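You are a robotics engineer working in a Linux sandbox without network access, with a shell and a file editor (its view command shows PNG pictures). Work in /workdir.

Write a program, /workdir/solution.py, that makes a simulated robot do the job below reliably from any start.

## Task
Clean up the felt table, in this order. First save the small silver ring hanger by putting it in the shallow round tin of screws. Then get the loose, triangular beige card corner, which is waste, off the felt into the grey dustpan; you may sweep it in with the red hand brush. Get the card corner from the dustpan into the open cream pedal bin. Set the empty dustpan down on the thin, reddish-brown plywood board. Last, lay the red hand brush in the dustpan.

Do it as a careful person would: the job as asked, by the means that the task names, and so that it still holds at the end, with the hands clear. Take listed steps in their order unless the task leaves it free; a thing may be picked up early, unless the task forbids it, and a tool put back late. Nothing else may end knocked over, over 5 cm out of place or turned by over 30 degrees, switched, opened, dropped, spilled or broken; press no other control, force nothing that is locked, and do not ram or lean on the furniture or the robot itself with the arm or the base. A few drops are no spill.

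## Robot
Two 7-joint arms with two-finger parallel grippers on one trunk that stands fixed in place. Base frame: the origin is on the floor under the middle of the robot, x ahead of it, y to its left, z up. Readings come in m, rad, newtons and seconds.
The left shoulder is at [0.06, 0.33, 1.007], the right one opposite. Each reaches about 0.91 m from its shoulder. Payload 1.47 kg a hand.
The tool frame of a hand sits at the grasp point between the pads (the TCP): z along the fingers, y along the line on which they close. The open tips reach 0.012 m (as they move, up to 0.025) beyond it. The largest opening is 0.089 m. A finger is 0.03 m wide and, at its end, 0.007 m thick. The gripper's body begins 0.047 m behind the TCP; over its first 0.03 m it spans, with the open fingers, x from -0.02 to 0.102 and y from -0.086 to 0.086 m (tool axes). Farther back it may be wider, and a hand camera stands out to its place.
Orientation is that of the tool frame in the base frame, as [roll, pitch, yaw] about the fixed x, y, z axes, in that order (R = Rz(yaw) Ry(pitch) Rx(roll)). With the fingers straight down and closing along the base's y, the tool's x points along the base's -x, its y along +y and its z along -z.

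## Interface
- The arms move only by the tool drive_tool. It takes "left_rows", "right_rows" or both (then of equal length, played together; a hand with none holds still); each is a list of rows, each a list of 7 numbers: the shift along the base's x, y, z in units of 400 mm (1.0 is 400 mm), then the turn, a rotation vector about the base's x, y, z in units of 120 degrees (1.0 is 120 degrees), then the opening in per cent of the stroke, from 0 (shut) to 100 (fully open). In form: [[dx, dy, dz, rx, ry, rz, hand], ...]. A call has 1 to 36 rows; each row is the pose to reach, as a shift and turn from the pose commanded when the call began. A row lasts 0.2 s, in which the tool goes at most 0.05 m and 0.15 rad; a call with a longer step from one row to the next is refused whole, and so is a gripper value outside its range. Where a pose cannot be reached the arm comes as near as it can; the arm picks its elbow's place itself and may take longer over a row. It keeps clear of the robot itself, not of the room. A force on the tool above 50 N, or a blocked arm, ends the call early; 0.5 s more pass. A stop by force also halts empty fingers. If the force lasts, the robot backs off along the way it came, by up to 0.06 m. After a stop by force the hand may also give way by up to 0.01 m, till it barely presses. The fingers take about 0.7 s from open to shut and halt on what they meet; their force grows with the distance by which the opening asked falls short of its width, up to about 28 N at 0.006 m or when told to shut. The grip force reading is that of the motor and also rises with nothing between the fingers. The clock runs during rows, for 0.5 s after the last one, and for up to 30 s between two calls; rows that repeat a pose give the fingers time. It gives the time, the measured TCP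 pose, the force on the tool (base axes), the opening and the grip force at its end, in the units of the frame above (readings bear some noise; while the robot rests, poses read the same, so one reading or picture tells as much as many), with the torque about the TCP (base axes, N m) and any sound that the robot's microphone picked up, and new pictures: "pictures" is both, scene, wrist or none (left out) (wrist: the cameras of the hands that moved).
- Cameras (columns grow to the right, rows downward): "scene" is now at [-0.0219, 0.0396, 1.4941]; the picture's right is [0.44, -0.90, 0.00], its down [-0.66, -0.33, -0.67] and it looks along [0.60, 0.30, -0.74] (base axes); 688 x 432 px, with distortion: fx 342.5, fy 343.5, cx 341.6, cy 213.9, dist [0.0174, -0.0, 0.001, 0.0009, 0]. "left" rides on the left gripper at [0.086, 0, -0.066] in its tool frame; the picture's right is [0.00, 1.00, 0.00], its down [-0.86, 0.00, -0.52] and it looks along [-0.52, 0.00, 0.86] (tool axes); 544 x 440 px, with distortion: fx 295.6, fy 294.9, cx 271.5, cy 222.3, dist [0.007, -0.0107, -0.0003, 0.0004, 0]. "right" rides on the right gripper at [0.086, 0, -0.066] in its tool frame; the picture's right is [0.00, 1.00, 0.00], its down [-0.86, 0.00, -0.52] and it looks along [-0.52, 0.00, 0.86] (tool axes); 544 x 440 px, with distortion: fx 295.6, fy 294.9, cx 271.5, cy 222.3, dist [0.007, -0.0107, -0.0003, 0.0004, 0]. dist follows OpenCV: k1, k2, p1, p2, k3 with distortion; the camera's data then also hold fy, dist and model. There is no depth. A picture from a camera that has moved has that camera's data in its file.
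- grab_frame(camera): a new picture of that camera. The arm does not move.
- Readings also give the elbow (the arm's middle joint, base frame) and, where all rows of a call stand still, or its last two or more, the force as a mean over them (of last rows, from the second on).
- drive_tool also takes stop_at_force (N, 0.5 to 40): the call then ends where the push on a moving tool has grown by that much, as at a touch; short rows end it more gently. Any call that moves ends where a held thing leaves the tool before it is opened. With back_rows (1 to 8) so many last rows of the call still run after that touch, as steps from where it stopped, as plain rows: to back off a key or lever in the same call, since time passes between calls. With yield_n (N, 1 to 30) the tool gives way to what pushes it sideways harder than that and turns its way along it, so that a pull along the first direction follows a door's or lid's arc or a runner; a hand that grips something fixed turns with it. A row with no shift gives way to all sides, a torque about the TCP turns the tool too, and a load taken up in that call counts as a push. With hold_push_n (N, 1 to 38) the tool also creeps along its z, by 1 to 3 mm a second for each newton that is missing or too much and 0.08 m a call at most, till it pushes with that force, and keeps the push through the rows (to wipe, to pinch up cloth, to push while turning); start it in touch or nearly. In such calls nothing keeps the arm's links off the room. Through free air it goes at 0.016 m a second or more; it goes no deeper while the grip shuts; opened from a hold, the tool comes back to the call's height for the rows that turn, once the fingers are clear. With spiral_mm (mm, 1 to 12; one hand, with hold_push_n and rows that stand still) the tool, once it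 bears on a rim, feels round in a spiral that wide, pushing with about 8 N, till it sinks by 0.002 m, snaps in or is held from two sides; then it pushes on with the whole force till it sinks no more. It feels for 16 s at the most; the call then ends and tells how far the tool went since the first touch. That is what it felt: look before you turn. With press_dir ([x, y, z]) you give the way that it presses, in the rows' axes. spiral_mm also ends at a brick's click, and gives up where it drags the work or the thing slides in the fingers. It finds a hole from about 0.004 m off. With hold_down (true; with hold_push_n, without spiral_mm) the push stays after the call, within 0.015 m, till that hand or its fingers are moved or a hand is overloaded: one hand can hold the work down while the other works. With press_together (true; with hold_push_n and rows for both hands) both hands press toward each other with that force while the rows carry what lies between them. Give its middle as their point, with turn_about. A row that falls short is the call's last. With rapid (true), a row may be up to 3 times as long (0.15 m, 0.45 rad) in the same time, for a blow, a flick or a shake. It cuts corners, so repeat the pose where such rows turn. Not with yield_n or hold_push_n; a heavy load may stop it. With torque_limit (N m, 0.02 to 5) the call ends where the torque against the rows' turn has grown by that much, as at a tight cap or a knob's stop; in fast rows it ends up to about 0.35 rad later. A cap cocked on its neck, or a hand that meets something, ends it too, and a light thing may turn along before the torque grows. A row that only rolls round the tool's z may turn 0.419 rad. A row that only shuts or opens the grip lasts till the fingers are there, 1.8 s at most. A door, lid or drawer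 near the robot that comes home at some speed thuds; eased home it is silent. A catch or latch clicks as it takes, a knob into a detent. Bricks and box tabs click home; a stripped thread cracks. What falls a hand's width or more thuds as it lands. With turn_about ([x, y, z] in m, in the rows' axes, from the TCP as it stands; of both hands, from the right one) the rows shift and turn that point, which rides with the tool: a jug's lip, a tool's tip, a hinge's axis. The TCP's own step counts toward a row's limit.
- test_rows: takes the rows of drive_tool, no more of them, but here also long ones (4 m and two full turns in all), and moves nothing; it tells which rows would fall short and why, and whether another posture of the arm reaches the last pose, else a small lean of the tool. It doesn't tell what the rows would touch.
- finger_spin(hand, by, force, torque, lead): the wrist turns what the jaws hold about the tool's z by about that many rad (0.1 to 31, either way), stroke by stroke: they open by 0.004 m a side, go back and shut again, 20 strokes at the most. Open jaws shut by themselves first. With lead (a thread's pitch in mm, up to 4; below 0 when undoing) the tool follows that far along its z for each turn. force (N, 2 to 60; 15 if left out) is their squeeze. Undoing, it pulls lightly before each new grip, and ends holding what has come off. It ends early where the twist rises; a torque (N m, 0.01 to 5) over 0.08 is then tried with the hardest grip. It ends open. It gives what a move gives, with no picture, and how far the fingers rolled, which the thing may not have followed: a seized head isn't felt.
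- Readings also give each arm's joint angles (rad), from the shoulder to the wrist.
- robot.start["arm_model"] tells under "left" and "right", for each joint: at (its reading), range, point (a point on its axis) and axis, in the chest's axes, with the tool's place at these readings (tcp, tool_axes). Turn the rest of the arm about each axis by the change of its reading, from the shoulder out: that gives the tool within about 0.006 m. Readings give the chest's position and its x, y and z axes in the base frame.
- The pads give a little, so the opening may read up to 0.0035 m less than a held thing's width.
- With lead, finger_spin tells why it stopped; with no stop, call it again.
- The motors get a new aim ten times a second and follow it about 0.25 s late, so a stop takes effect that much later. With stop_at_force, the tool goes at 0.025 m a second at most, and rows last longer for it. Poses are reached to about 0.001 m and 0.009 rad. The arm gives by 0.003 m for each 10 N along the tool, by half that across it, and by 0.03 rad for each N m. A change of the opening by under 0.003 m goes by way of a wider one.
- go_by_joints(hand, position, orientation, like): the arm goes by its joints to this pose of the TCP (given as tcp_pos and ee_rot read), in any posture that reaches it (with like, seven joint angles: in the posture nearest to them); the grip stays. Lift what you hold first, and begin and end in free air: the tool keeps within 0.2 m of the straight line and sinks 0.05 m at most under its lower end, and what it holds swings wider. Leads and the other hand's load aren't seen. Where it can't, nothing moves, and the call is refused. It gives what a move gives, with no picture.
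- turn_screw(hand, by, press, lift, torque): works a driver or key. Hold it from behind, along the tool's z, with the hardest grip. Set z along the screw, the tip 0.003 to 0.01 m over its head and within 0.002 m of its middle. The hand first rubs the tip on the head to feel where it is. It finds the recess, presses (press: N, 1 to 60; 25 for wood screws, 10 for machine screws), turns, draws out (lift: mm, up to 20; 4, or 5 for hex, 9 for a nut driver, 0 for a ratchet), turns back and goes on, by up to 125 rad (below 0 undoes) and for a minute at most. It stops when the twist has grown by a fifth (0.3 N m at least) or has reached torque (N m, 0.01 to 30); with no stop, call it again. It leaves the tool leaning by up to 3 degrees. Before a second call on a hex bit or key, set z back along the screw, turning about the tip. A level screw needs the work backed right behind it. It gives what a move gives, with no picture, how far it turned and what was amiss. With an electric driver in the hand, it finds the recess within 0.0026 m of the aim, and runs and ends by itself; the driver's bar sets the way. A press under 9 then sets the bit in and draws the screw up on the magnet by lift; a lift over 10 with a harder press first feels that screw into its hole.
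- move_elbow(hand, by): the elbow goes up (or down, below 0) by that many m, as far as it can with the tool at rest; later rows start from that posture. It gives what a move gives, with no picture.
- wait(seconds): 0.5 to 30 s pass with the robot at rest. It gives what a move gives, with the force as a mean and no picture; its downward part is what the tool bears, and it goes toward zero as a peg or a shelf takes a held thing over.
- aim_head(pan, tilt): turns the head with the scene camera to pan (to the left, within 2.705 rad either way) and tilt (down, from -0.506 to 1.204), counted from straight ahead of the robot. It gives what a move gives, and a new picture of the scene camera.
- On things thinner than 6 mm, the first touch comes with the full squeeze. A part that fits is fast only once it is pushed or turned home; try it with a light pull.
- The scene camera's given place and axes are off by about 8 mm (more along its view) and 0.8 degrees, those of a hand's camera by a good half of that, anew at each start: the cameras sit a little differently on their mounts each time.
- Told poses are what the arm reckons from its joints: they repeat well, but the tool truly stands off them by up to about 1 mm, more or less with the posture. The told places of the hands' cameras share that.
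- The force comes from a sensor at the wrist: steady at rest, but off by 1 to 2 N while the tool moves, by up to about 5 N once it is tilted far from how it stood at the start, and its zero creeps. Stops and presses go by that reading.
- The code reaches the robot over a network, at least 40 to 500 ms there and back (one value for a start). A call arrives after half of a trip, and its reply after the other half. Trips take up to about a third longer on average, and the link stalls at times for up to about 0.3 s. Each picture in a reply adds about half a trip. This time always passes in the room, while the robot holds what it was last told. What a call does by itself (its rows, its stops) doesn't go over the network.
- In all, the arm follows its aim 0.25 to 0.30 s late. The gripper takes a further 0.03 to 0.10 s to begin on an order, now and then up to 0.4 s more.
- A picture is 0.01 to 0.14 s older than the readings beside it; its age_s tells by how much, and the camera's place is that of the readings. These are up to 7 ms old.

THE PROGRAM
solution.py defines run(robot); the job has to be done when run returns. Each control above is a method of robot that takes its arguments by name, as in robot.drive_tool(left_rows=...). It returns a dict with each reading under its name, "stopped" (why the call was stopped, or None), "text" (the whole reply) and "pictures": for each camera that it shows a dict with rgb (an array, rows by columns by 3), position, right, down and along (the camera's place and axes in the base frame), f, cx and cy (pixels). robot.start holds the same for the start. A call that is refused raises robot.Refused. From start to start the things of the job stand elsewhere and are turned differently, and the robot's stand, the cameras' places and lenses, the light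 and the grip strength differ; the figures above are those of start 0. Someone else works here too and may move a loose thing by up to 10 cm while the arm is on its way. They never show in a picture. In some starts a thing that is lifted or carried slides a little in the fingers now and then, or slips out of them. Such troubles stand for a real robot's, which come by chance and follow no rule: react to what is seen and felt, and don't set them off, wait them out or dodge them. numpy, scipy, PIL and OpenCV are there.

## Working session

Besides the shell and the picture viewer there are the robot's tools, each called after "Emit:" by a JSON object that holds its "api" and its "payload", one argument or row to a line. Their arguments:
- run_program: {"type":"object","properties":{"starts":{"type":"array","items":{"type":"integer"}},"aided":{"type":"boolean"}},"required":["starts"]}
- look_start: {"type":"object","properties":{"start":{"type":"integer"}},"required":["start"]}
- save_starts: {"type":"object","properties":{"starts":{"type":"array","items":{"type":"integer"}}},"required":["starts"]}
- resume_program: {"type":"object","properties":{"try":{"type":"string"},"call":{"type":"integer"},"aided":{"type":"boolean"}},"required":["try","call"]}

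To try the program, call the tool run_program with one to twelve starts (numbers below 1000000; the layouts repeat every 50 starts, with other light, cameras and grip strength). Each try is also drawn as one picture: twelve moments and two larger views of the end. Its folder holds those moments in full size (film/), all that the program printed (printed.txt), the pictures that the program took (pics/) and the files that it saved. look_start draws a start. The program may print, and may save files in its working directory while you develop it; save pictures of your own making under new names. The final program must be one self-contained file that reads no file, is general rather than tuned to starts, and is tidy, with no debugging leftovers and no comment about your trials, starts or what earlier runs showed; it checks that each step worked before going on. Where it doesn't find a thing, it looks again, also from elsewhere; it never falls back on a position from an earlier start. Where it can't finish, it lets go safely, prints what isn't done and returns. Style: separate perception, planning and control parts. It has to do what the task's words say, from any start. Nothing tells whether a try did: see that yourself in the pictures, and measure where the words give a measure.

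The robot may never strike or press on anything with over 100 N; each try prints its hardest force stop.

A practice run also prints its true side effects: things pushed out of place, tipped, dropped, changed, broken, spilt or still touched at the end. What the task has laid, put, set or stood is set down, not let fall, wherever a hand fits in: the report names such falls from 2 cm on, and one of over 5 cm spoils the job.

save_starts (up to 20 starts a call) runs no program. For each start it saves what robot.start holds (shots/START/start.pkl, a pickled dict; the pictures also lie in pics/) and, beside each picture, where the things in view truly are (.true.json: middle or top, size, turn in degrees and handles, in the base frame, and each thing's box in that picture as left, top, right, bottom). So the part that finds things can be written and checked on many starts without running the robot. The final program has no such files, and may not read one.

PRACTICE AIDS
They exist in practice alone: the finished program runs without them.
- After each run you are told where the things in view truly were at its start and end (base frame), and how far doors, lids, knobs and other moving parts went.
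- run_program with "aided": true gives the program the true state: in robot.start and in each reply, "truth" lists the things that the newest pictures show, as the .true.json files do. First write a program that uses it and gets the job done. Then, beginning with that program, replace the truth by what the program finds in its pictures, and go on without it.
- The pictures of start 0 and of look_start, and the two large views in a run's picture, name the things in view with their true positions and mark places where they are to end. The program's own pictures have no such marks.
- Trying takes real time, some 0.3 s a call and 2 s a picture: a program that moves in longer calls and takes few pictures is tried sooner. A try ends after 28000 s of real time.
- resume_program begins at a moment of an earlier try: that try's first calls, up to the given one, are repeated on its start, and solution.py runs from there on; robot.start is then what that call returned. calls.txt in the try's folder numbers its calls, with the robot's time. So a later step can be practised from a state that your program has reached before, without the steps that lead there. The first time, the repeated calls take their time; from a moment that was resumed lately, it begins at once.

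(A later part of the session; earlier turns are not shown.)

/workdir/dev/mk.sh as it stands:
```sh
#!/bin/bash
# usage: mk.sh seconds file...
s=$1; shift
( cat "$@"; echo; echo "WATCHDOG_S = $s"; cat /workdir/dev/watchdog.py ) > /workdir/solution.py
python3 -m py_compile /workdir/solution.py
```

```bash
cd /workdir; ls; ls dev dev/src; wc -l dev/src/*; cat dev/build.sh; cat dev/src/70_job.py
```

```text
__pycache__
dev
pics
runs
shots
solution.py
start0
view
dev:
aided_lib.py
aided_run.py
brief.py
build.sh
cal
carve.py
col0.py
colors.py
common.py
crops.py
cstat.py
data.py
dbg.py
ed.py
err1.pkl
exp10.py
exp2.py
exp3.py
exp4.py
exp5.py
exp6.py
exp7.py
exp8.py
exp9.py
gbin.py
gen3.py
godev.py
grab_routes.py
kin0.py
logger.py
logs.py
mk.sh
mont.py
ovl.py
ovl2.py
poses3.py
pv.py
replay.py
routes
sh2.py
show.py
src
summ.py
summ2.py
tanom.py
tanom2.py
tcal.py
tconf.py
tedge.py
tfar.py
tfind.py
tfing.py
tgeo.py
tgeo2.py
tgrasp.py
topview.py
tplan.py
trank.py
tref.py
troute.py
troute2.py
tscale.py
tshow.py
tsurv.py
ttrack.py
tver.py
tview.py
twall.py
verdict.py
vox.pkl
watchdog.py
x0.py
zero.py

dev/src:
00_head.py
10_arm.py
20_things.py
30_view.py
35_fit.py
40_eyes.py
50_plan.py
55_goals.py
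60_control.py
70_job.py
   136 dev/src/00_head.py
   150 dev/src/10_arm.py
   158 dev/src/20_things.py
   273 dev/src/30_view.py
   355 dev/src/35_fit.py
   195 dev/src/40_eyes.py
   417 dev/src/50_plan.py
    98 dev/src/55_goals.py
   291 dev/src/60_control.py
   241 dev/src/70_job.py
  2314 total
#!/bin/bash
cd /workdir/dev; ./mk.sh ${1:-900} src/*.py logger.py


# ======================================================================================
# The job
# ======================================================================================

# touch: the force at which the thing counts as set down; 0 where it is let go in a vessel.
Step = namedtuple("Step", "name target goals touch words")
STEPS = [
    Step("hanger", "tin", goals_in_tin, 0, "put the hanger in the screw tin"),
    Step("card", "dustpan", card_goals_in_pan, 3, "get the card corner into the dustpan"),
    Step("card", "bin", goals_in_bin, 0, "get the card corner from the dustpan into the bin"),
    Step("dustpan", "board", goals_on_board, 6, "set the dustpan down on the board"),
    Step("brush", "dustpan", brush_goals_in_pan, 6, "lay the brush in the dustpan"),
]
VESSEL = {step.name: step.target for step in STEPS if not step.touch}


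def lies_on(thing, base):
    """Whether the card or the brush lies in the dustpan, or the dustpan's body on the board."""
    if thing.shape is PAN:
        foot = thing.pose.place(box(*PAN_BODY.T.ravel(), 0, 0))
        return all(covers(base, -BOARD_HALF - 0.015, BOARD_HALF + 0.015, point) for point in foot)
    if thing.shape.name == "card":
        return covers(base, PAN_BODY[0] + 0.015, PAN_BODY[1] - 0.015, middle_of(thing))
    head = thing.pose.place(thing.shape.parts[-1].points)
    return (covers(base, (-0.03, -0.09), (0.125, 0.09), middle_of(thing))
            and all(covers(base, PAN_BODY[0] - 0.015, PAN_BODY[1] + 0.015, point) for point in head))


class Job:
    """Always works on the first step whose result does not stand."""

    MISHAPS = 16
    LOOKS = 14
    RELAY_ABOVE = 4.0
    HAND_ROOM = 0.1

    def __init__(self, robot):
        self.arms = Arms(robot)
        self.eyes = Eyes(self.arms)
        self.handler = Handler(self.arms, self.eyes)
        self.taken_from = {}
        self.stowed, self.set_down = set(), set()

    def survey(self):
        """Find the things with the head alone, before an arm moves."""
        eyes = self.eyes
        views = eyes.start_views()
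        for angle in (0.85, 0.2, -0.45):
            views.append(eyes.from_head(0.6 * heading(angle) + TABLE * UP))
        if not eyes.find("bin", views):
            raise Trouble("the bin is not in sight")
        views.append(eyes.from_head(middle_of(eyes.things["bin"])))
        eyes.doubted["bin"] = eyes.ANYWHERE
        for name in LEAST:
            eyes.find(name, views)
        eyes.map_room(views)

    def may_be_stowed(self, name):
        if name not in VESSEL or name not in self.taken_from:
            return False
        middle, reach = self.eyes.whereabouts(name)
        return norm(self.eyes.things[VESSEL[name]].pose.p - middle) < reach

    def views_of(self, name):
        """Ever new pictures of where a thing may be, the likeliest places first."""
        eyes, cells = self.eyes, self.eyes.CELLS.points(TABLE)
        middle, reach = eyes.whereabouts(name)
        radius = STANCES[name][0].radius
        if self.arms.hand:
            yield eyes.from_hand(self.arms.hand)
        yield eyes.from_head(middle)
        if self.arms.load and self.arms.load.shape.radius > 0.1:
            self.park()
        if self.may_be_stowed(name):
            vessel = eyes.things[VESSEL[name]]
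            yield self.handler.view_from_above(vessel.pose.p + 0.02 * UP, 0.2 + vessel.shape.highs[0, 2])
        unseen = eyes.table_cells() & (norm(cells - middle) < reach - radius)
        for _ in range(2 if name in self.set_down and self.may_be_stowed(name) else self.LOOKS):
            if not unseen.any():
                return
            blind = unseen & eyes.blind_spots()
            likely = cells[blind if blind.any() else unseen]
            nearest = likely[norm(likely - middle).argmin()]
            spot = likely[norm(likely - nearest) < 0.14].mean(0)
            unseen &= norm(cells - nearest) > 0.06
            view = self.handler.view_from_above(spot, np.clip(12 * radius, 0.26, 0.48))
            if view:
                yield view
                unseen &= ~eyes.shows(view, 25 * radius, eyes.others(name))

    def search(self, name):
        """Look for a thing about its last place; True if it is seen there or in its vessel."""
        views = []
        for view in filter(None, self.views_of(name)):
            views = views[-1:] + [view]
            self.eyes.review([view], but=name)
            if self.eyes.find(name, views):
                return True
            if self.may_be_stowed(name) and self.eyes.sees_inside(VESSEL[name], view):
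                self.stow(name)
                return True
        return False

    def stow(self, name):
        self.stowed.add(name)
        del self.eyes.things[name]

    def locate(self, name):
        """Make sure where a thing is. One let go in its vessel and not seen outside counts as inside."""
        if name in self.stowed or self.eyes.knows(name) or name in self.eyes.things and self.search(name):
            return
        if name in self.set_down and self.may_be_stowed(name):
            self.stow(name)
            return
        self.eyes.doubted[name] = self.eyes.ANYWHERE
        if not self.search(name):
            raise Trouble(f"the {name} is not to be found")

    def stands(self, step):
        """Whether the result of a step stands, as far as is known."""
        things, name = self.eyes.things, step.name
        if name in self.stowed or not step.touch or not {name, step.target} <= things.keys():
            return name in self.stowed
        if self.arms.load and self.arms.load.shape.name == name:
            return name == "card" and lies_on(self.taken_from[name], things[step.target])
        return name in self.set_down | {"card"} and lies_on(things[name], things[step.target])

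    def next_step(self):
        for step in STEPS:
            if not self.arms.load:
                self.locate(step.name)
            if not self.arms.load and step.name not in self.stowed:
                self.locate(step.target)
            if not self.stands(step):
                return step
        return None

    def spots_for(self, near, shape):
        return goals_on_felt(shape, self.eyes.CELLS, self.eyes.bare & self.eyes.table_cells(self.HAND_ROOM), near)

    def take(self, plan):
        name = plan.shape.name
        if name in VESSEL:
            self.set_down.discard(name)
        self.handler.take(plan)
        self.set_down.discard(name)
        self.taken_from[name] = self.eyes.things[name]

    def park(self):
        """Set the load down where it was taken or, if that is a tight place, rather on bare felt."""
        held = self.arms.carried()[0]
        before = self.taken_from[held.shape.name]
        roomy = self.eyes.table_cells(1.5 * self.HAND_ROOM)[self.eyes.CELLS.index(middle_of(before))]
        goals = [Goal(before.pose, -1.0 if roomy else 2.0)] * (before.shape is held.shape)
        self.handler.put(by_cost(goals + self.spots_for(middle_of(held), held.shape)), 3)

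    def fetch(self, step):
        """Pick up the thing of a step; where no one grasp will do, first move it to a better place."""
        thing, planner = self.eyes.things[step.name], self.handler.planner()
        goals = partial(step.goals, self.eyes.things[step.target])
        spots = partial(self.spots_for, middle_of(thing))
        plan = planner.transfer(thing, goals)
        cost = plan.cost if plan else 3 * self.RELAY_ABOVE
        relay = cost > self.RELAY_ABOVE and step.target != "bin" and planner.relay(thing, goals, spots, cost)
        if not (relay or plan):
            view = self.handler.view_from_above(middle_of(thing), 0.4)
            if view:
                self.eyes.review([view])
            raise Mishap(f"no hand can take the {step.name} to the {step.target}")
        self.take(relay or plan)
        if relay:
            self.handler.put([relay.goal], 3)

    def work_on(self, step):
        """Bring a step one move nearer to its end."""
        load = self.arms.load
        if not load:
            self.fetch(step)
        elif load.shape.name != step.name:
            self.park()
        elif not self.eyes.knows(step.target):
            self.locate(step.target)
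        else:
            try:
                self.handler.put(step.goals(self.eyes.things[step.target], load.shape), step.touch, step.target)
                self.set_down.add(step.name)
            except OutOfReach:
                self.park()
                raise

    def stand_back(self):
        """Draw the working arm in, and take a last look."""
        with suppress(Mishap):
            self.handler.rest(self.arms.hand)
        self.eyes.review([self.eyes.from_head(self.eyes.things["board"].pose.p)])

    def do(self):
        self.survey()
        mishaps, checked = 0, False
        for _ in range(4 * self.MISHAPS):
            try:
                step = self.next_step()
                if step:
                    checked = False
                    self.work_on(step)
                elif checked:
                    return
                else:
                    self.stand_back()
                    checked = True
            except Mishap as mishap:
                print(f"Trying again: {mishap}.")
                mishaps += 1
                if mishaps > self.MISHAPS:
                    break
        raise Trouble("too much has gone wrong")

    def give_up(self):
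        """Set down whatever is held, and tell what is left to do."""
        for _ in range(3):
            with suppress(Mishap):
                if self.arms.load:
                    self.park()
        with suppress(Mishap):
            if self.arms.load:
                self.handler.put_straight_down()
        for step in STEPS:
            if not self.stands(step):
                print(f"Not done: {step.words}.")


def run(robot):
    job = Job(robot)
    try:
        job.do()
        print("The table is cleaned up.")
    except (Trouble, robot.Refused) as trouble:
        print(f"Stopping: {trouble}.")
        job.give_up()
```

```bash
cd /workdir; cat dev/src/00_head.py dev/src/10_arm.py dev/src/20_things.py
```

```text
"""Clean up the felt table.

The hanger goes into the screw tin, the card corner into the dustpan and from there into the
pedal bin, the dustpan onto the plywood board, and the brush into the dustpan.

Parts: geometry, models of the robot and the things, perception, planning, control, the job.
All lengths are in metres and all angles in radians, in the robot's base frame.
"""
from collections import namedtuple
from contextlib import suppress
from functools import cached_property, lru_cache, partial
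from itertools import islice, product

import cv2
import numpy as np
from scipy.optimize import least_squares
from scipy.spatial.transform import Rotation

TABLE = 0.80
UP = np.array([0.0, 0.0, 1.0])
HANDS = ("left", "right")


class Trouble(Exception):
    """A step that cannot be done as planned."""


# ======================================================================================
# Geometry
# ======================================================================================

def turn(angle, i, j):
    """Rotation matrices that turn axis i toward axis j."""
    angle = np.asarray(angle, float)
    out = np.zeros(angle.shape + (3, 3))
    out[..., i, i] = out[..., j, j] = np.cos(angle)
    out[..., j, i] = np.sin(angle)
    out[..., i, j] = -out[..., j, i]
    out[..., 3 - i - j, 3 - i - j] = 1.0
    return out


def rot_x(angle):
    return turn(angle, 1, 2)


def rot_y(angle):
    return turn(angle, 2, 0)


def rot_z(angle):
    return turn(angle, 0, 1)


def wrap(angle):
    return (angle + np.pi) % (2 * np.pi) - np.pi


def norm(v):
    return np.linalg.norm(v, axis=-1)


def unit(v):
    v = np.asarray(v, float)
    return v / norm(v)[..., None]


def heading(angle):
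    return np.array([np.cos(angle), np.sin(angle), 0.0])


def bearing(v):
    return np.arctan2(v[1], v[0])


class Pose(namedtuple("Pose", "p R")):
    """A place and an orientation; a @ b chains two of them."""

    @staticmethod
    def flat(x, y, yaw, z=TABLE):
        return Pose(np.array([x, y, z], float), rot_z(yaw))

    def __matmul__(self, other):
        return Pose(self.p + self.R @ other.p, self.R @ other.R)

    def inverse(self):
        return Pose(-self.p @ self.R, self.R.T)

    def place(self, points):
        return np.asarray(points, float) @ self.R.T + self.p

    def local(self, points):
        return (np.asarray(points, float) - self.p) @ self.R

    def shifted(self, by):
        return Pose(self.p + by, self.R)

    def raised(self, by):
        return self.shifted(by * UP)

    def turn_to(self, other):
        return Rotation.from_matrix(other.R @ self.R.T).as_rotvec()

    def toward(self, other, share):
        spin = Rotation.from_rotvec(self.turn_to(other) * share).as_matrix()
        return Pose(self.p + (other.p - self.p) * share, spin @ self.R)

    @property
    def yaw(self):
        return bearing(self.R[:, 0])


def line_of_poses(start, end, step, turn_step):
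    """Evenly spaced poses after start, up to and including end."""
    count = int(max(norm(end.p - start.p) / step, norm(start.turn_to(end)) / turn_step)) + 1
    return [start.toward(end, k / count) for k in range(1, count + 1)]


def box(x0, x1, y0, y1, z0, z1):
    return np.array([(x, y, z) for x in (x0, x1) for y in (y0, y1) for z in (z0, z1)])


def turns(count):
    return np.linspace(0, 2 * np.pi, count, endpoint=False)


def ring(radius, z, count=28):
    a = turns(count)
    return np.stack([radius * np.cos(a), radius * np.sin(a), np.full(count, z)], 1)


def box_distance(points, low, high):
    """Signed distance of points from an axis-aligned box."""
    d = np.maximum(low - points, points - high)
    return norm(np.maximum(d, 0)) + np.minimum(d.max(-1), 0)


# ======================================================================================
# Model of the robot
# ======================================================================================

SHOULDER = {"left": np.array([0.06, 0.33, 1.007]), "right": np.array([0.06, -0.33, 1.007])}
JOINT_SIGN = {"left": np.array([-1.0, 1, -1, 1, -1, 1, -1]), "right": np.ones(7)}
JOINT_LOW = np.array([-3.054, -2.024, -3.054, -0.052, -3.054, -1.658, -3.054])
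JOINT_HIGH = np.array([3.054, 2.059, 3.054, 3.159, 3.054, 3.106, 3.054])
UPPER_ARM = np.array([0.0525, 0.0, 0.293])
FOREARM = np.array([-0.0775, 0.0, 0.3425])
WRIST_TO_TCP = np.array([-0.076, 0.0, 0.2468])
TOOL_FLIP = np.diag([-1.0, -1.0, 1.0])
FINGERS_DOWN = np.diag([-1.0, 1.0, -1.0])
FULL_OPENING = 0.089
HAND_CAMERA = Pose(np.array([0.086, 0.0, -0.066]),
                   np.array([[0.0, -0.856, -0.517], [1.0, 0.0, 0.0], [0.0, -0.517, 0.856]]))
HEAD = np.array([-0.10, 0.0, 1.55])

# Balls (x, y, z, radius) that enclose each link of the left arm; the right arm is its mirror.
LINK_BALLS = [np.array(balls) for balls in (
    [(0, 0, -.2, .066), (0, 0, -.13, .064), (0, 0, -.06, .066), (0, 0, 0, .064)],
    [(0, -.083, 0, .058), (0, -.088, .055, .052), (0, -.083, .11, .056), (0, -.04, .11, .053),
     (0, 0, .11, .054), (0, 0, .16, .052)],
    [(-.0525, 0, -.09, .051), (-.048, 0, -.045, .053), (-.025, -.01, -.01, .06),
     (0, -.02, 0, .053), (0, .025, 0, .05)],
    [(0, .073, 0, .051), (-.038, .076, .048, .047), (-.0775, .068, .095, .051),
     (-.0775, .03, .1, .05), (-.0775, 0, .1, .048), (-.0775, 0, .145, .048)],
    [(0, 0, -.16, .047), (0, .012, -.12, .044), (0, .045, -.085, .04), (0, .056, -.045, .039),
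     (0, .053, 0, .047)],
    [(0, .01, 0, .046), (0, -.02, 0, .045), (-.04, -.005, .005, .049), (-.08, 0, 0, .048),
     (-.076, 0, .045, .045), (-.076, 0, .085, .043)],
)]
PALM_BALLS = np.array([
    (0, 0, -.155, .043), (0, .012, -.122, .044), (0, -.012, -.122, .044), (0, .022, -.092, .037),
    (0, -.022, -.092, .037), (0, .028, -.068, .029), (0, -.028, -.068, .029), (0, 0, -.068, .029),
    (-.038, 0, -.1, .028), (.094, 0, -.076, .026), (.07, 0, -.098, .015), (.05, 0, -.112, .015)])


def tip_reach(opening):
    """How far the fingertips stand beyond the TCP."""
    return np.interp(opening, [0, .022, .044, .067, .089], [.025, .0255, .0238, .0195, .0123])


def hand_balls(opening):
    """Balls that enclose the gripper and its camera, in the tool frame."""
    tip, half = tip_reach(opening), opening / 2
    finger = [(x, half + .004, tip - back, .007)
              for x in (-.009, 0, .009) for back in (.007, .019, .031)]
    finger += [(0, half + .011, tip - .042, .016), (0, .044 + .3 * opening, tip - .076, .017),
               (0, .028 + .4 * opening, tip - .06, .016)]
    finger = np.array(finger)
    return np.vstack([PALM_BALLS, finger, finger * [1, -1, 1, 1]])


def link_frames(hand, joints):
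    """Origins and axes of the six links and of the tool, for any batch of joint angles."""
    q = np.asarray(joints) * JOINT_SIGN[hand]
    axes = [rot_z(q[..., 0])]
    for k in range(1, 7):
        axes.append(axes[-1] @ (rot_y if k % 2 else rot_z)(q[..., k]))
    axes[6] = axes[6] @ TOOL_FLIP
    shoulder = np.broadcast_to(SHOULDER[hand], q.shape[:-1] + (3,))
    elbow = shoulder + axes[2] @ UPPER_ARM
    wrist = elbow + axes[3] @ FOREARM
    tcp = wrist + axes[5] @ WRIST_TO_TCP
    return list(zip((shoulder, shoulder, elbow, elbow, wrist, wrist, tcp), axes))


def tool_pose(hand, joints):
    return Pose(*link_frames(hand, joints)[6])


def arm_balls(hand, joints, tool_balls):
    """Centres and radii of the balls round an arm, and the link that each belongs to."""
    mirror = [1, 1 if hand == "left" else -1, 1, 1]
    groups = [balls * mirror for balls in LINK_BALLS] + [tool_balls]
    centres = [origin[..., None, :] + balls[:, :3] @ np.swapaxes(axes, -1, -2)
               for (origin, axes), balls in zip(link_frames(hand, joints), groups)]
    link = np.repeat(np.arange(7), [len(balls) for balls in groups])
    return np.concatenate(centres, -2), np.vstack(groups)[:, 3], link


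def elbow_height(hand, joints):
    """How far the elbow stands over the line from shoulder to wrist, or over the TCP if that is more."""
    shoulder, elbow, wrist, tcp = (origin for origin, _ in link_frames(hand, joints)[::2])
    along = unit(wrist - shoulder)
    upward = unit(UP - along[..., 2:] * along + 1e-9)
    return np.maximum(((elbow - shoulder) * upward).sum(-1), (elbow - tcp)[..., 2])


def joint_room(joints):
    """The least distance of any joint from its stops."""
    return np.minimum(joints - JOINT_LOW, JOINT_HIGH - joints).min(-1)


def postures(hand, pose, count=72):
    """Joint angles that reach a tool pose, in closed form for a spread of last-joint angles."""
    q7 = np.linspace(-2.85, 2.85, count)
    axes6 = pose.R @ TOOL_FLIP @ rot_z(-q7)
    reach = pose.p - axes6 @ WRIST_TO_TCP - SHOULDER[hand]
    upper, fore = norm(UPPER_ARM), norm(FOREARM)
    cosine = (norm(reach) ** 2 - upper ** 2 - fore ** 2) / (2 * upper * fore)
    straight = np.arctan2(UPPER_ARM[0], UPPER_ARM[2]) - np.arctan2(FOREARM[0], FOREARM[2])
    q4 = straight + np.arccos(np.clip(cosine, -1, 1))
    in4 = rot_y(-q4) @ UPPER_ARM + FOREARM
    in6 = np.einsum("nji,nj->ni", axes6, reach)
    ratio = in4[:, 2] / np.hypot(in6[:, 0], in6[:, 2])
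    ok = (abs(cosine) < 1) & (abs(ratio) < 1)
    q7, q4, axes6, in4, in6, ratio = (a[ok] for a in (q7, q4, axes6, in4, in6, ratio))
    found = []
    for wrist_side in (1, -1):
        q6 = wrap(wrist_side * np.arccos(ratio) - np.arctan2(in6[:, 0], in6[:, 2]))
        in5 = np.einsum("nij,nj->ni", rot_y(q6), in6)
        q5 = wrap(np.arctan2(in4[:, 1], in4[:, 0]) - np.arctan2(in5[:, 1], in5[:, 0]))
        axes3 = axes6 @ rot_y(-q6) @ rot_z(-q5) @ rot_y(-q4)
        for side in (1, -1):
            q1 = np.arctan2(side * axes3[:, 1, 2], side * axes3[:, 0, 2])
            q2 = side * np.arccos(np.clip(axes3[:, 2, 2], -1, 1))
            q3 = np.arctan2(side * axes3[:, 2, 1], -side * axes3[:, 2, 0])
            found.append(np.stack([q1, q2, q3, q4, q5, q6, q7], 1))
    found = np.concatenate(found) * JOINT_SIGN[hand]
    return found[joint_room(found) > 0.2]


def follow(hand, joints, poses):
    """The joint angles along a line of poses when the joints move as little as they can.

    Takes a batch of start postures. Returns the angles at each pose and the worst miss.
    """
    q = np.array(joints, float)
    track, miss = [], np.zeros(len(q))
    for pose in poses:
        for sweep in range(4):
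            frames = link_frames(hand, q)
            tcp, axes = frames[6]
            spin = 0.5 * np.cross(axes, pose.R, axis=-2).sum(-1)
            error = np.concatenate([pose.p - tcp, 0.3 * spin], -1)
            if sweep == 3 or norm(error).max() < 3e-4:
                break
            axis = np.stack([R[..., 1 if k % 2 else 2] for k, (_, R) in enumerate(frames)], 1)
            axis = axis * JOINT_SIGN[hand][:, None]
            lever = tcp[:, None] - np.stack([origin for origin, _ in frames], 1)
            jac = np.concatenate([np.cross(axis, lever), 0.3 * axis], -1)
            gram = np.swapaxes(jac, 1, 2) @ jac + 3e-5 * np.eye(6)
            q = q + np.clip((jac @ np.linalg.solve(gram, error[..., None]))[..., 0], -0.4, 0.4)
        track.append(q)
        miss = np.maximum(miss, norm(error))
    return np.stack(track, 1), miss


# ======================================================================================
# Models of the things
# ======================================================================================

Part = namedtuple("Part", "points colour")
Grip = namedtuple("Grip", "point width cost rolls", defaults=[(0,)])
Thing = namedtuple("Thing", "shape pose")
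Wall = namedtuple("Wall", "normal offset")
Load = namedtuple("Load", "shape pose")


class Shape:
    """A thing as it rests on a level surface: its convex parts and the places to take it by.

    At a grip the jaws shut along the thing's y, or rolled about its x by one of the grip's rolls.
    The fingers may lean along its x by any of the leans. Rolls and leans are given in degrees.
    The fingertips stay above the floor, a height in the thing's frame. A thing that is too large
    to be known by its outline in a close picture has lines: chains of points along its plainest edges.
    """

    def __init__(self, name, parts, grips=(), leans=(0,), floor=0.001, lines=(), upright=Pose.flat(0, 0, 0, 0)):
        self.name, self.parts, self.grips, self.leans, self.floor = name, parts, grips, leans, floor
        self.upright = upright
        self.edges = np.array([pair for line in lines for pair in zip(line, line[1:])])
        self.lows = np.array([part.points.min(0) for part in parts])
        self.highs = np.array([part.points.max(0) for part in parts])
        self.corners = np.vstack([part.points for part in parts])
        self.middle = (self.lows.min(0) + self.highs.max(0)) / 2
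        self.radius = norm(self.corners - self.middle).max()

    def distance(self, points):
        return box_distance(points[..., None, :], self.lows, self.highs).min(-1)

    @cached_property
    def skin(self):
        """Points spread over the thing, the outermost ones first."""
        cloud = np.vstack([np.linspace(part.points[:, None], part.points[None], 7).reshape(-1, 3)
                           for part in self.parts])
        gap = norm(cloud - self.middle)
        chosen = []
        while gap.max() > min(0.03, 0.6 * self.radius) or not chosen:
            chosen.append(cloud[gap.argmax()])
            to_new = norm(cloud - chosen[-1])
            gap = np.minimum(gap, to_new) if len(chosen) > 1 else to_new
        return np.array(chosen)

    def tipped(self, by, grips):
        """The same thing resting on another side."""
        floor = (self.corners @ by.T)[:, 2].min()
        moved = Pose(-floor * UP, by)
        parts = [Part(moved.place(part.points), part.colour) for part in self.parts]
        grips = [grip._replace(point=moved.place(grip.point)) for grip in grips]
        return Shape(self.name, parts, grips, self.leans, upright=moved)


def bar(start, end, width):
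    """A bar along x; each of its ends is (x, lowest z, highest z)."""
    return np.array([(x, y, z) for x, *heights in (start, end)
                     for y in (-width / 2, width / 2) for z in heights])


def drum(bottom, top):
    """A round body; its bottom and its top are each (radius, z)."""
    return np.vstack([ring(*bottom), ring(*top)])


def wire(a, b):
    return np.vstack([box(-.001, .001, -.001, .001, -.001, .001) + end for end in (a, b)])


HANGER = Shape("hanger", [
    Part(np.vstack([box(-.011, .005, -.0058, .0058, 0, .002), ring(.0064, .001, 8) - (.011, 0, 0)]), "mirror"),
    *(Part(wire(a, b) * (1, side, 1), "mirror") for side in (-1, 1) for a, b in (
        ((.004, .0052, .002), (.011, .0063, .009)), ((.011, .0063, .009), (.0145, 0, .0125)))),
], [Grip((.006, y, .002), .015, 25 * abs(y)) for y in (0, .004, -.004)], leans=(0, 12, 25), floor=0.0005)

TIN_RADIUS = 0.041
TIN = Shape("tin", [Part(drum((TIN_RADIUS, 0), (TIN_RADIUS, .014)), "steel")])


def wedge(bottom, top):
    return np.array([(x, y, z) for x, y in ((-.038, 0), (.038, 0), (0, .038)) for z in (bottom, top)])


CARD = Shape("card", [Part(wedge(0, .026), "card or shade"), Part(wedge(.026, .027), "card")],
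             [Grip((0, .019, .012), .038, 0)], leans=(0, 15, -15, 30))
FALLEN_CARDS = [Shape("card", [Part(wedge(0, .027), "card")], leans=CARD.leans).tipped(by, [Grip(point, .027, 0)])
                for by, point in ((rot_x(np.pi / 2), (0, .012, .0135)),
                                  (rot_x(np.pi / 2) @ rot_z(-0.75 * np.pi), (0, .016, .0135)))]

PAN_FLOOR = 0.003
PAN_BODY = np.array([(-.046, -.1225), (.1715, .1225)])
PAN = Shape("dustpan", [
    Part(box(-.044, .128, -.1225, .1225, 0, PAN_FLOOR), "grey"),
    Part(box(.128, .1715, -.1225, .1225, 0, .002), "dark"),
    Part(box(-.046, -.034, -.1225, .1225, 0, .05), "grey"),
    *(Part(bar(start, end, .004) + (0, side * .1205, 0), "grey") for side in (-1, 1) for start, end in (
        ((-.044, 0, .05), (.005, 0, .05)), ((.005, 0, .05), (.06, 0, .034)),
        ((.06, 0, .034), (.16, 0, .006)))),
    Part(bar((-.044, .033, .051), (-.1715, .047, .064), .024), "grey"),
], [Grip((.03, side * .1205, .026), .004, 0) for side in (-1, 1)],
    leans=(0, 15, -15, 30, -30, 45, -45), floor=PAN_FLOOR + 0.003, lines=[
    *(np.array([(-.044, 0, .05), (.005, 0, .05), (.06, 0, .034), (.11, 0, .02), (.16, 0, .006)]) + (0, y, 0)
      for y in (-.121, .121)),
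    *(np.linspace((x, -.12, z), (x, .12, z), 5) for x, z in ((-.045, .05), (.128, .003), (.1715, .001))),
    *(np.linspace((-.05, y, .047), (-.16, y, .06), 3) for y in (-.012, .012))])

HANDLE_GRIPS = [Grip((x, 0, z), .023, cost, (0, 15, -15, 30, -30, 62, -62, 72, -72)) for x, z, cost in (
    (-.04, .061, .3), (-.08, .063, .9), (-.118, .066, 1.8))]


def head_grips(z, width, rolls=(0,)):
    return [Grip((x, 0, z), width, cost, rolls) for x, cost in ((.035, 0), (.075, .2), (.105, .6), (.125, 1.0))]


BRUSH = Shape("brush", [
    Part(box(-.017, .138, -.017, .017, .046, .063), "red"),
    Part(bar((.005, .049, .069), (-.135, .057, .076), .022), "red"),
    Part(box(-.012, .14, -.018, .018, 0, .046), "bristle"),
], head_grips(.056, .035, (0, 12, -12, 22, -22, 30, -30)) + HANDLE_GRIPS, leans=(0, 15, -15, 30, -30, 45, 58, 70))
FALLEN_BRUSHES = [
    *(BRUSH.tipped(rot_x(side * np.pi / 2), head_grips(.0315, .06) + HANDLE_GRIPS) for side in (1, -1)),
    BRUSH.tipped(rot_x(np.pi) @ rot_y(-0.05), head_grips(.035, .03) + HANDLE_GRIPS)]

BOARD_HALF = np.array([.195, .145])
BOARD_TOP = 0.004
BOARD = Shape("board", [Part(box(-.195, .195, -.145, .145, 0, BOARD_TOP), "wood")])

BIN_RADIUS, BIN_HEIGHT, LID_MIDDLE = 0.125, 0.345, np.array([0, .143, .474])


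class BinShape(Shape):
    """The open bin: its y axis points to the upright lid."""

    def distance(self, points):
        """The distance from its wall, lid and fittings, with room for a misjudged lid."""
        share = np.clip(points[..., 2] / BIN_HEIGHT, 0, 1)
        wall = np.hypot(norm(points[..., :2]) - (.112 + .006 * share), points[..., 2] - share * BIN_HEIGHT)
        from_lid = points - LID_MIDDLE
        lid = np.hypot(np.maximum(norm(from_lid[..., ::2]) - BIN_RADIUS, 0), from_lid[..., 1])
        fittings = box_distance(points[..., None, :], self.lows[3:], self.highs[3:]).min(-1)
        return np.minimum.reduce([wall - .011, lid - .022, fittings - .005])


BIN = BinShape("bin", [
    Part(drum((.119, .022), (.12, .34)), "cream"),
    Part(drum((BIN_RADIUS, .34), (BIN_RADIUS, BIN_HEIGHT)), "dark"),
    Part(drum((.123, -.008), (.123, .008)) @ rot_x(np.radians(86)).T + LID_MIDDLE, "cream"),
    Part(box(-.04, .04, .12, .16, .31, .365), "dark"),
    Part(box(-.035, .035, .14, .175, .59, .625), "dark"),
    Part(box(-.04, .04, -.18, -.11, .01, .046), "dark"),
], lines=[np.resize(ring(.121, BIN_HEIGHT), (29, 3))])

FRAME_LEAN = 0.13

STANCES = {"hanger": [HANGER], "tin": [TIN], "card": [CARD, *FALLEN_CARDS], "dustpan": [PAN],
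           "brush": [BRUSH, *FALLEN_BRUSHES], "board": [BOARD], "bin": [BIN]}
```

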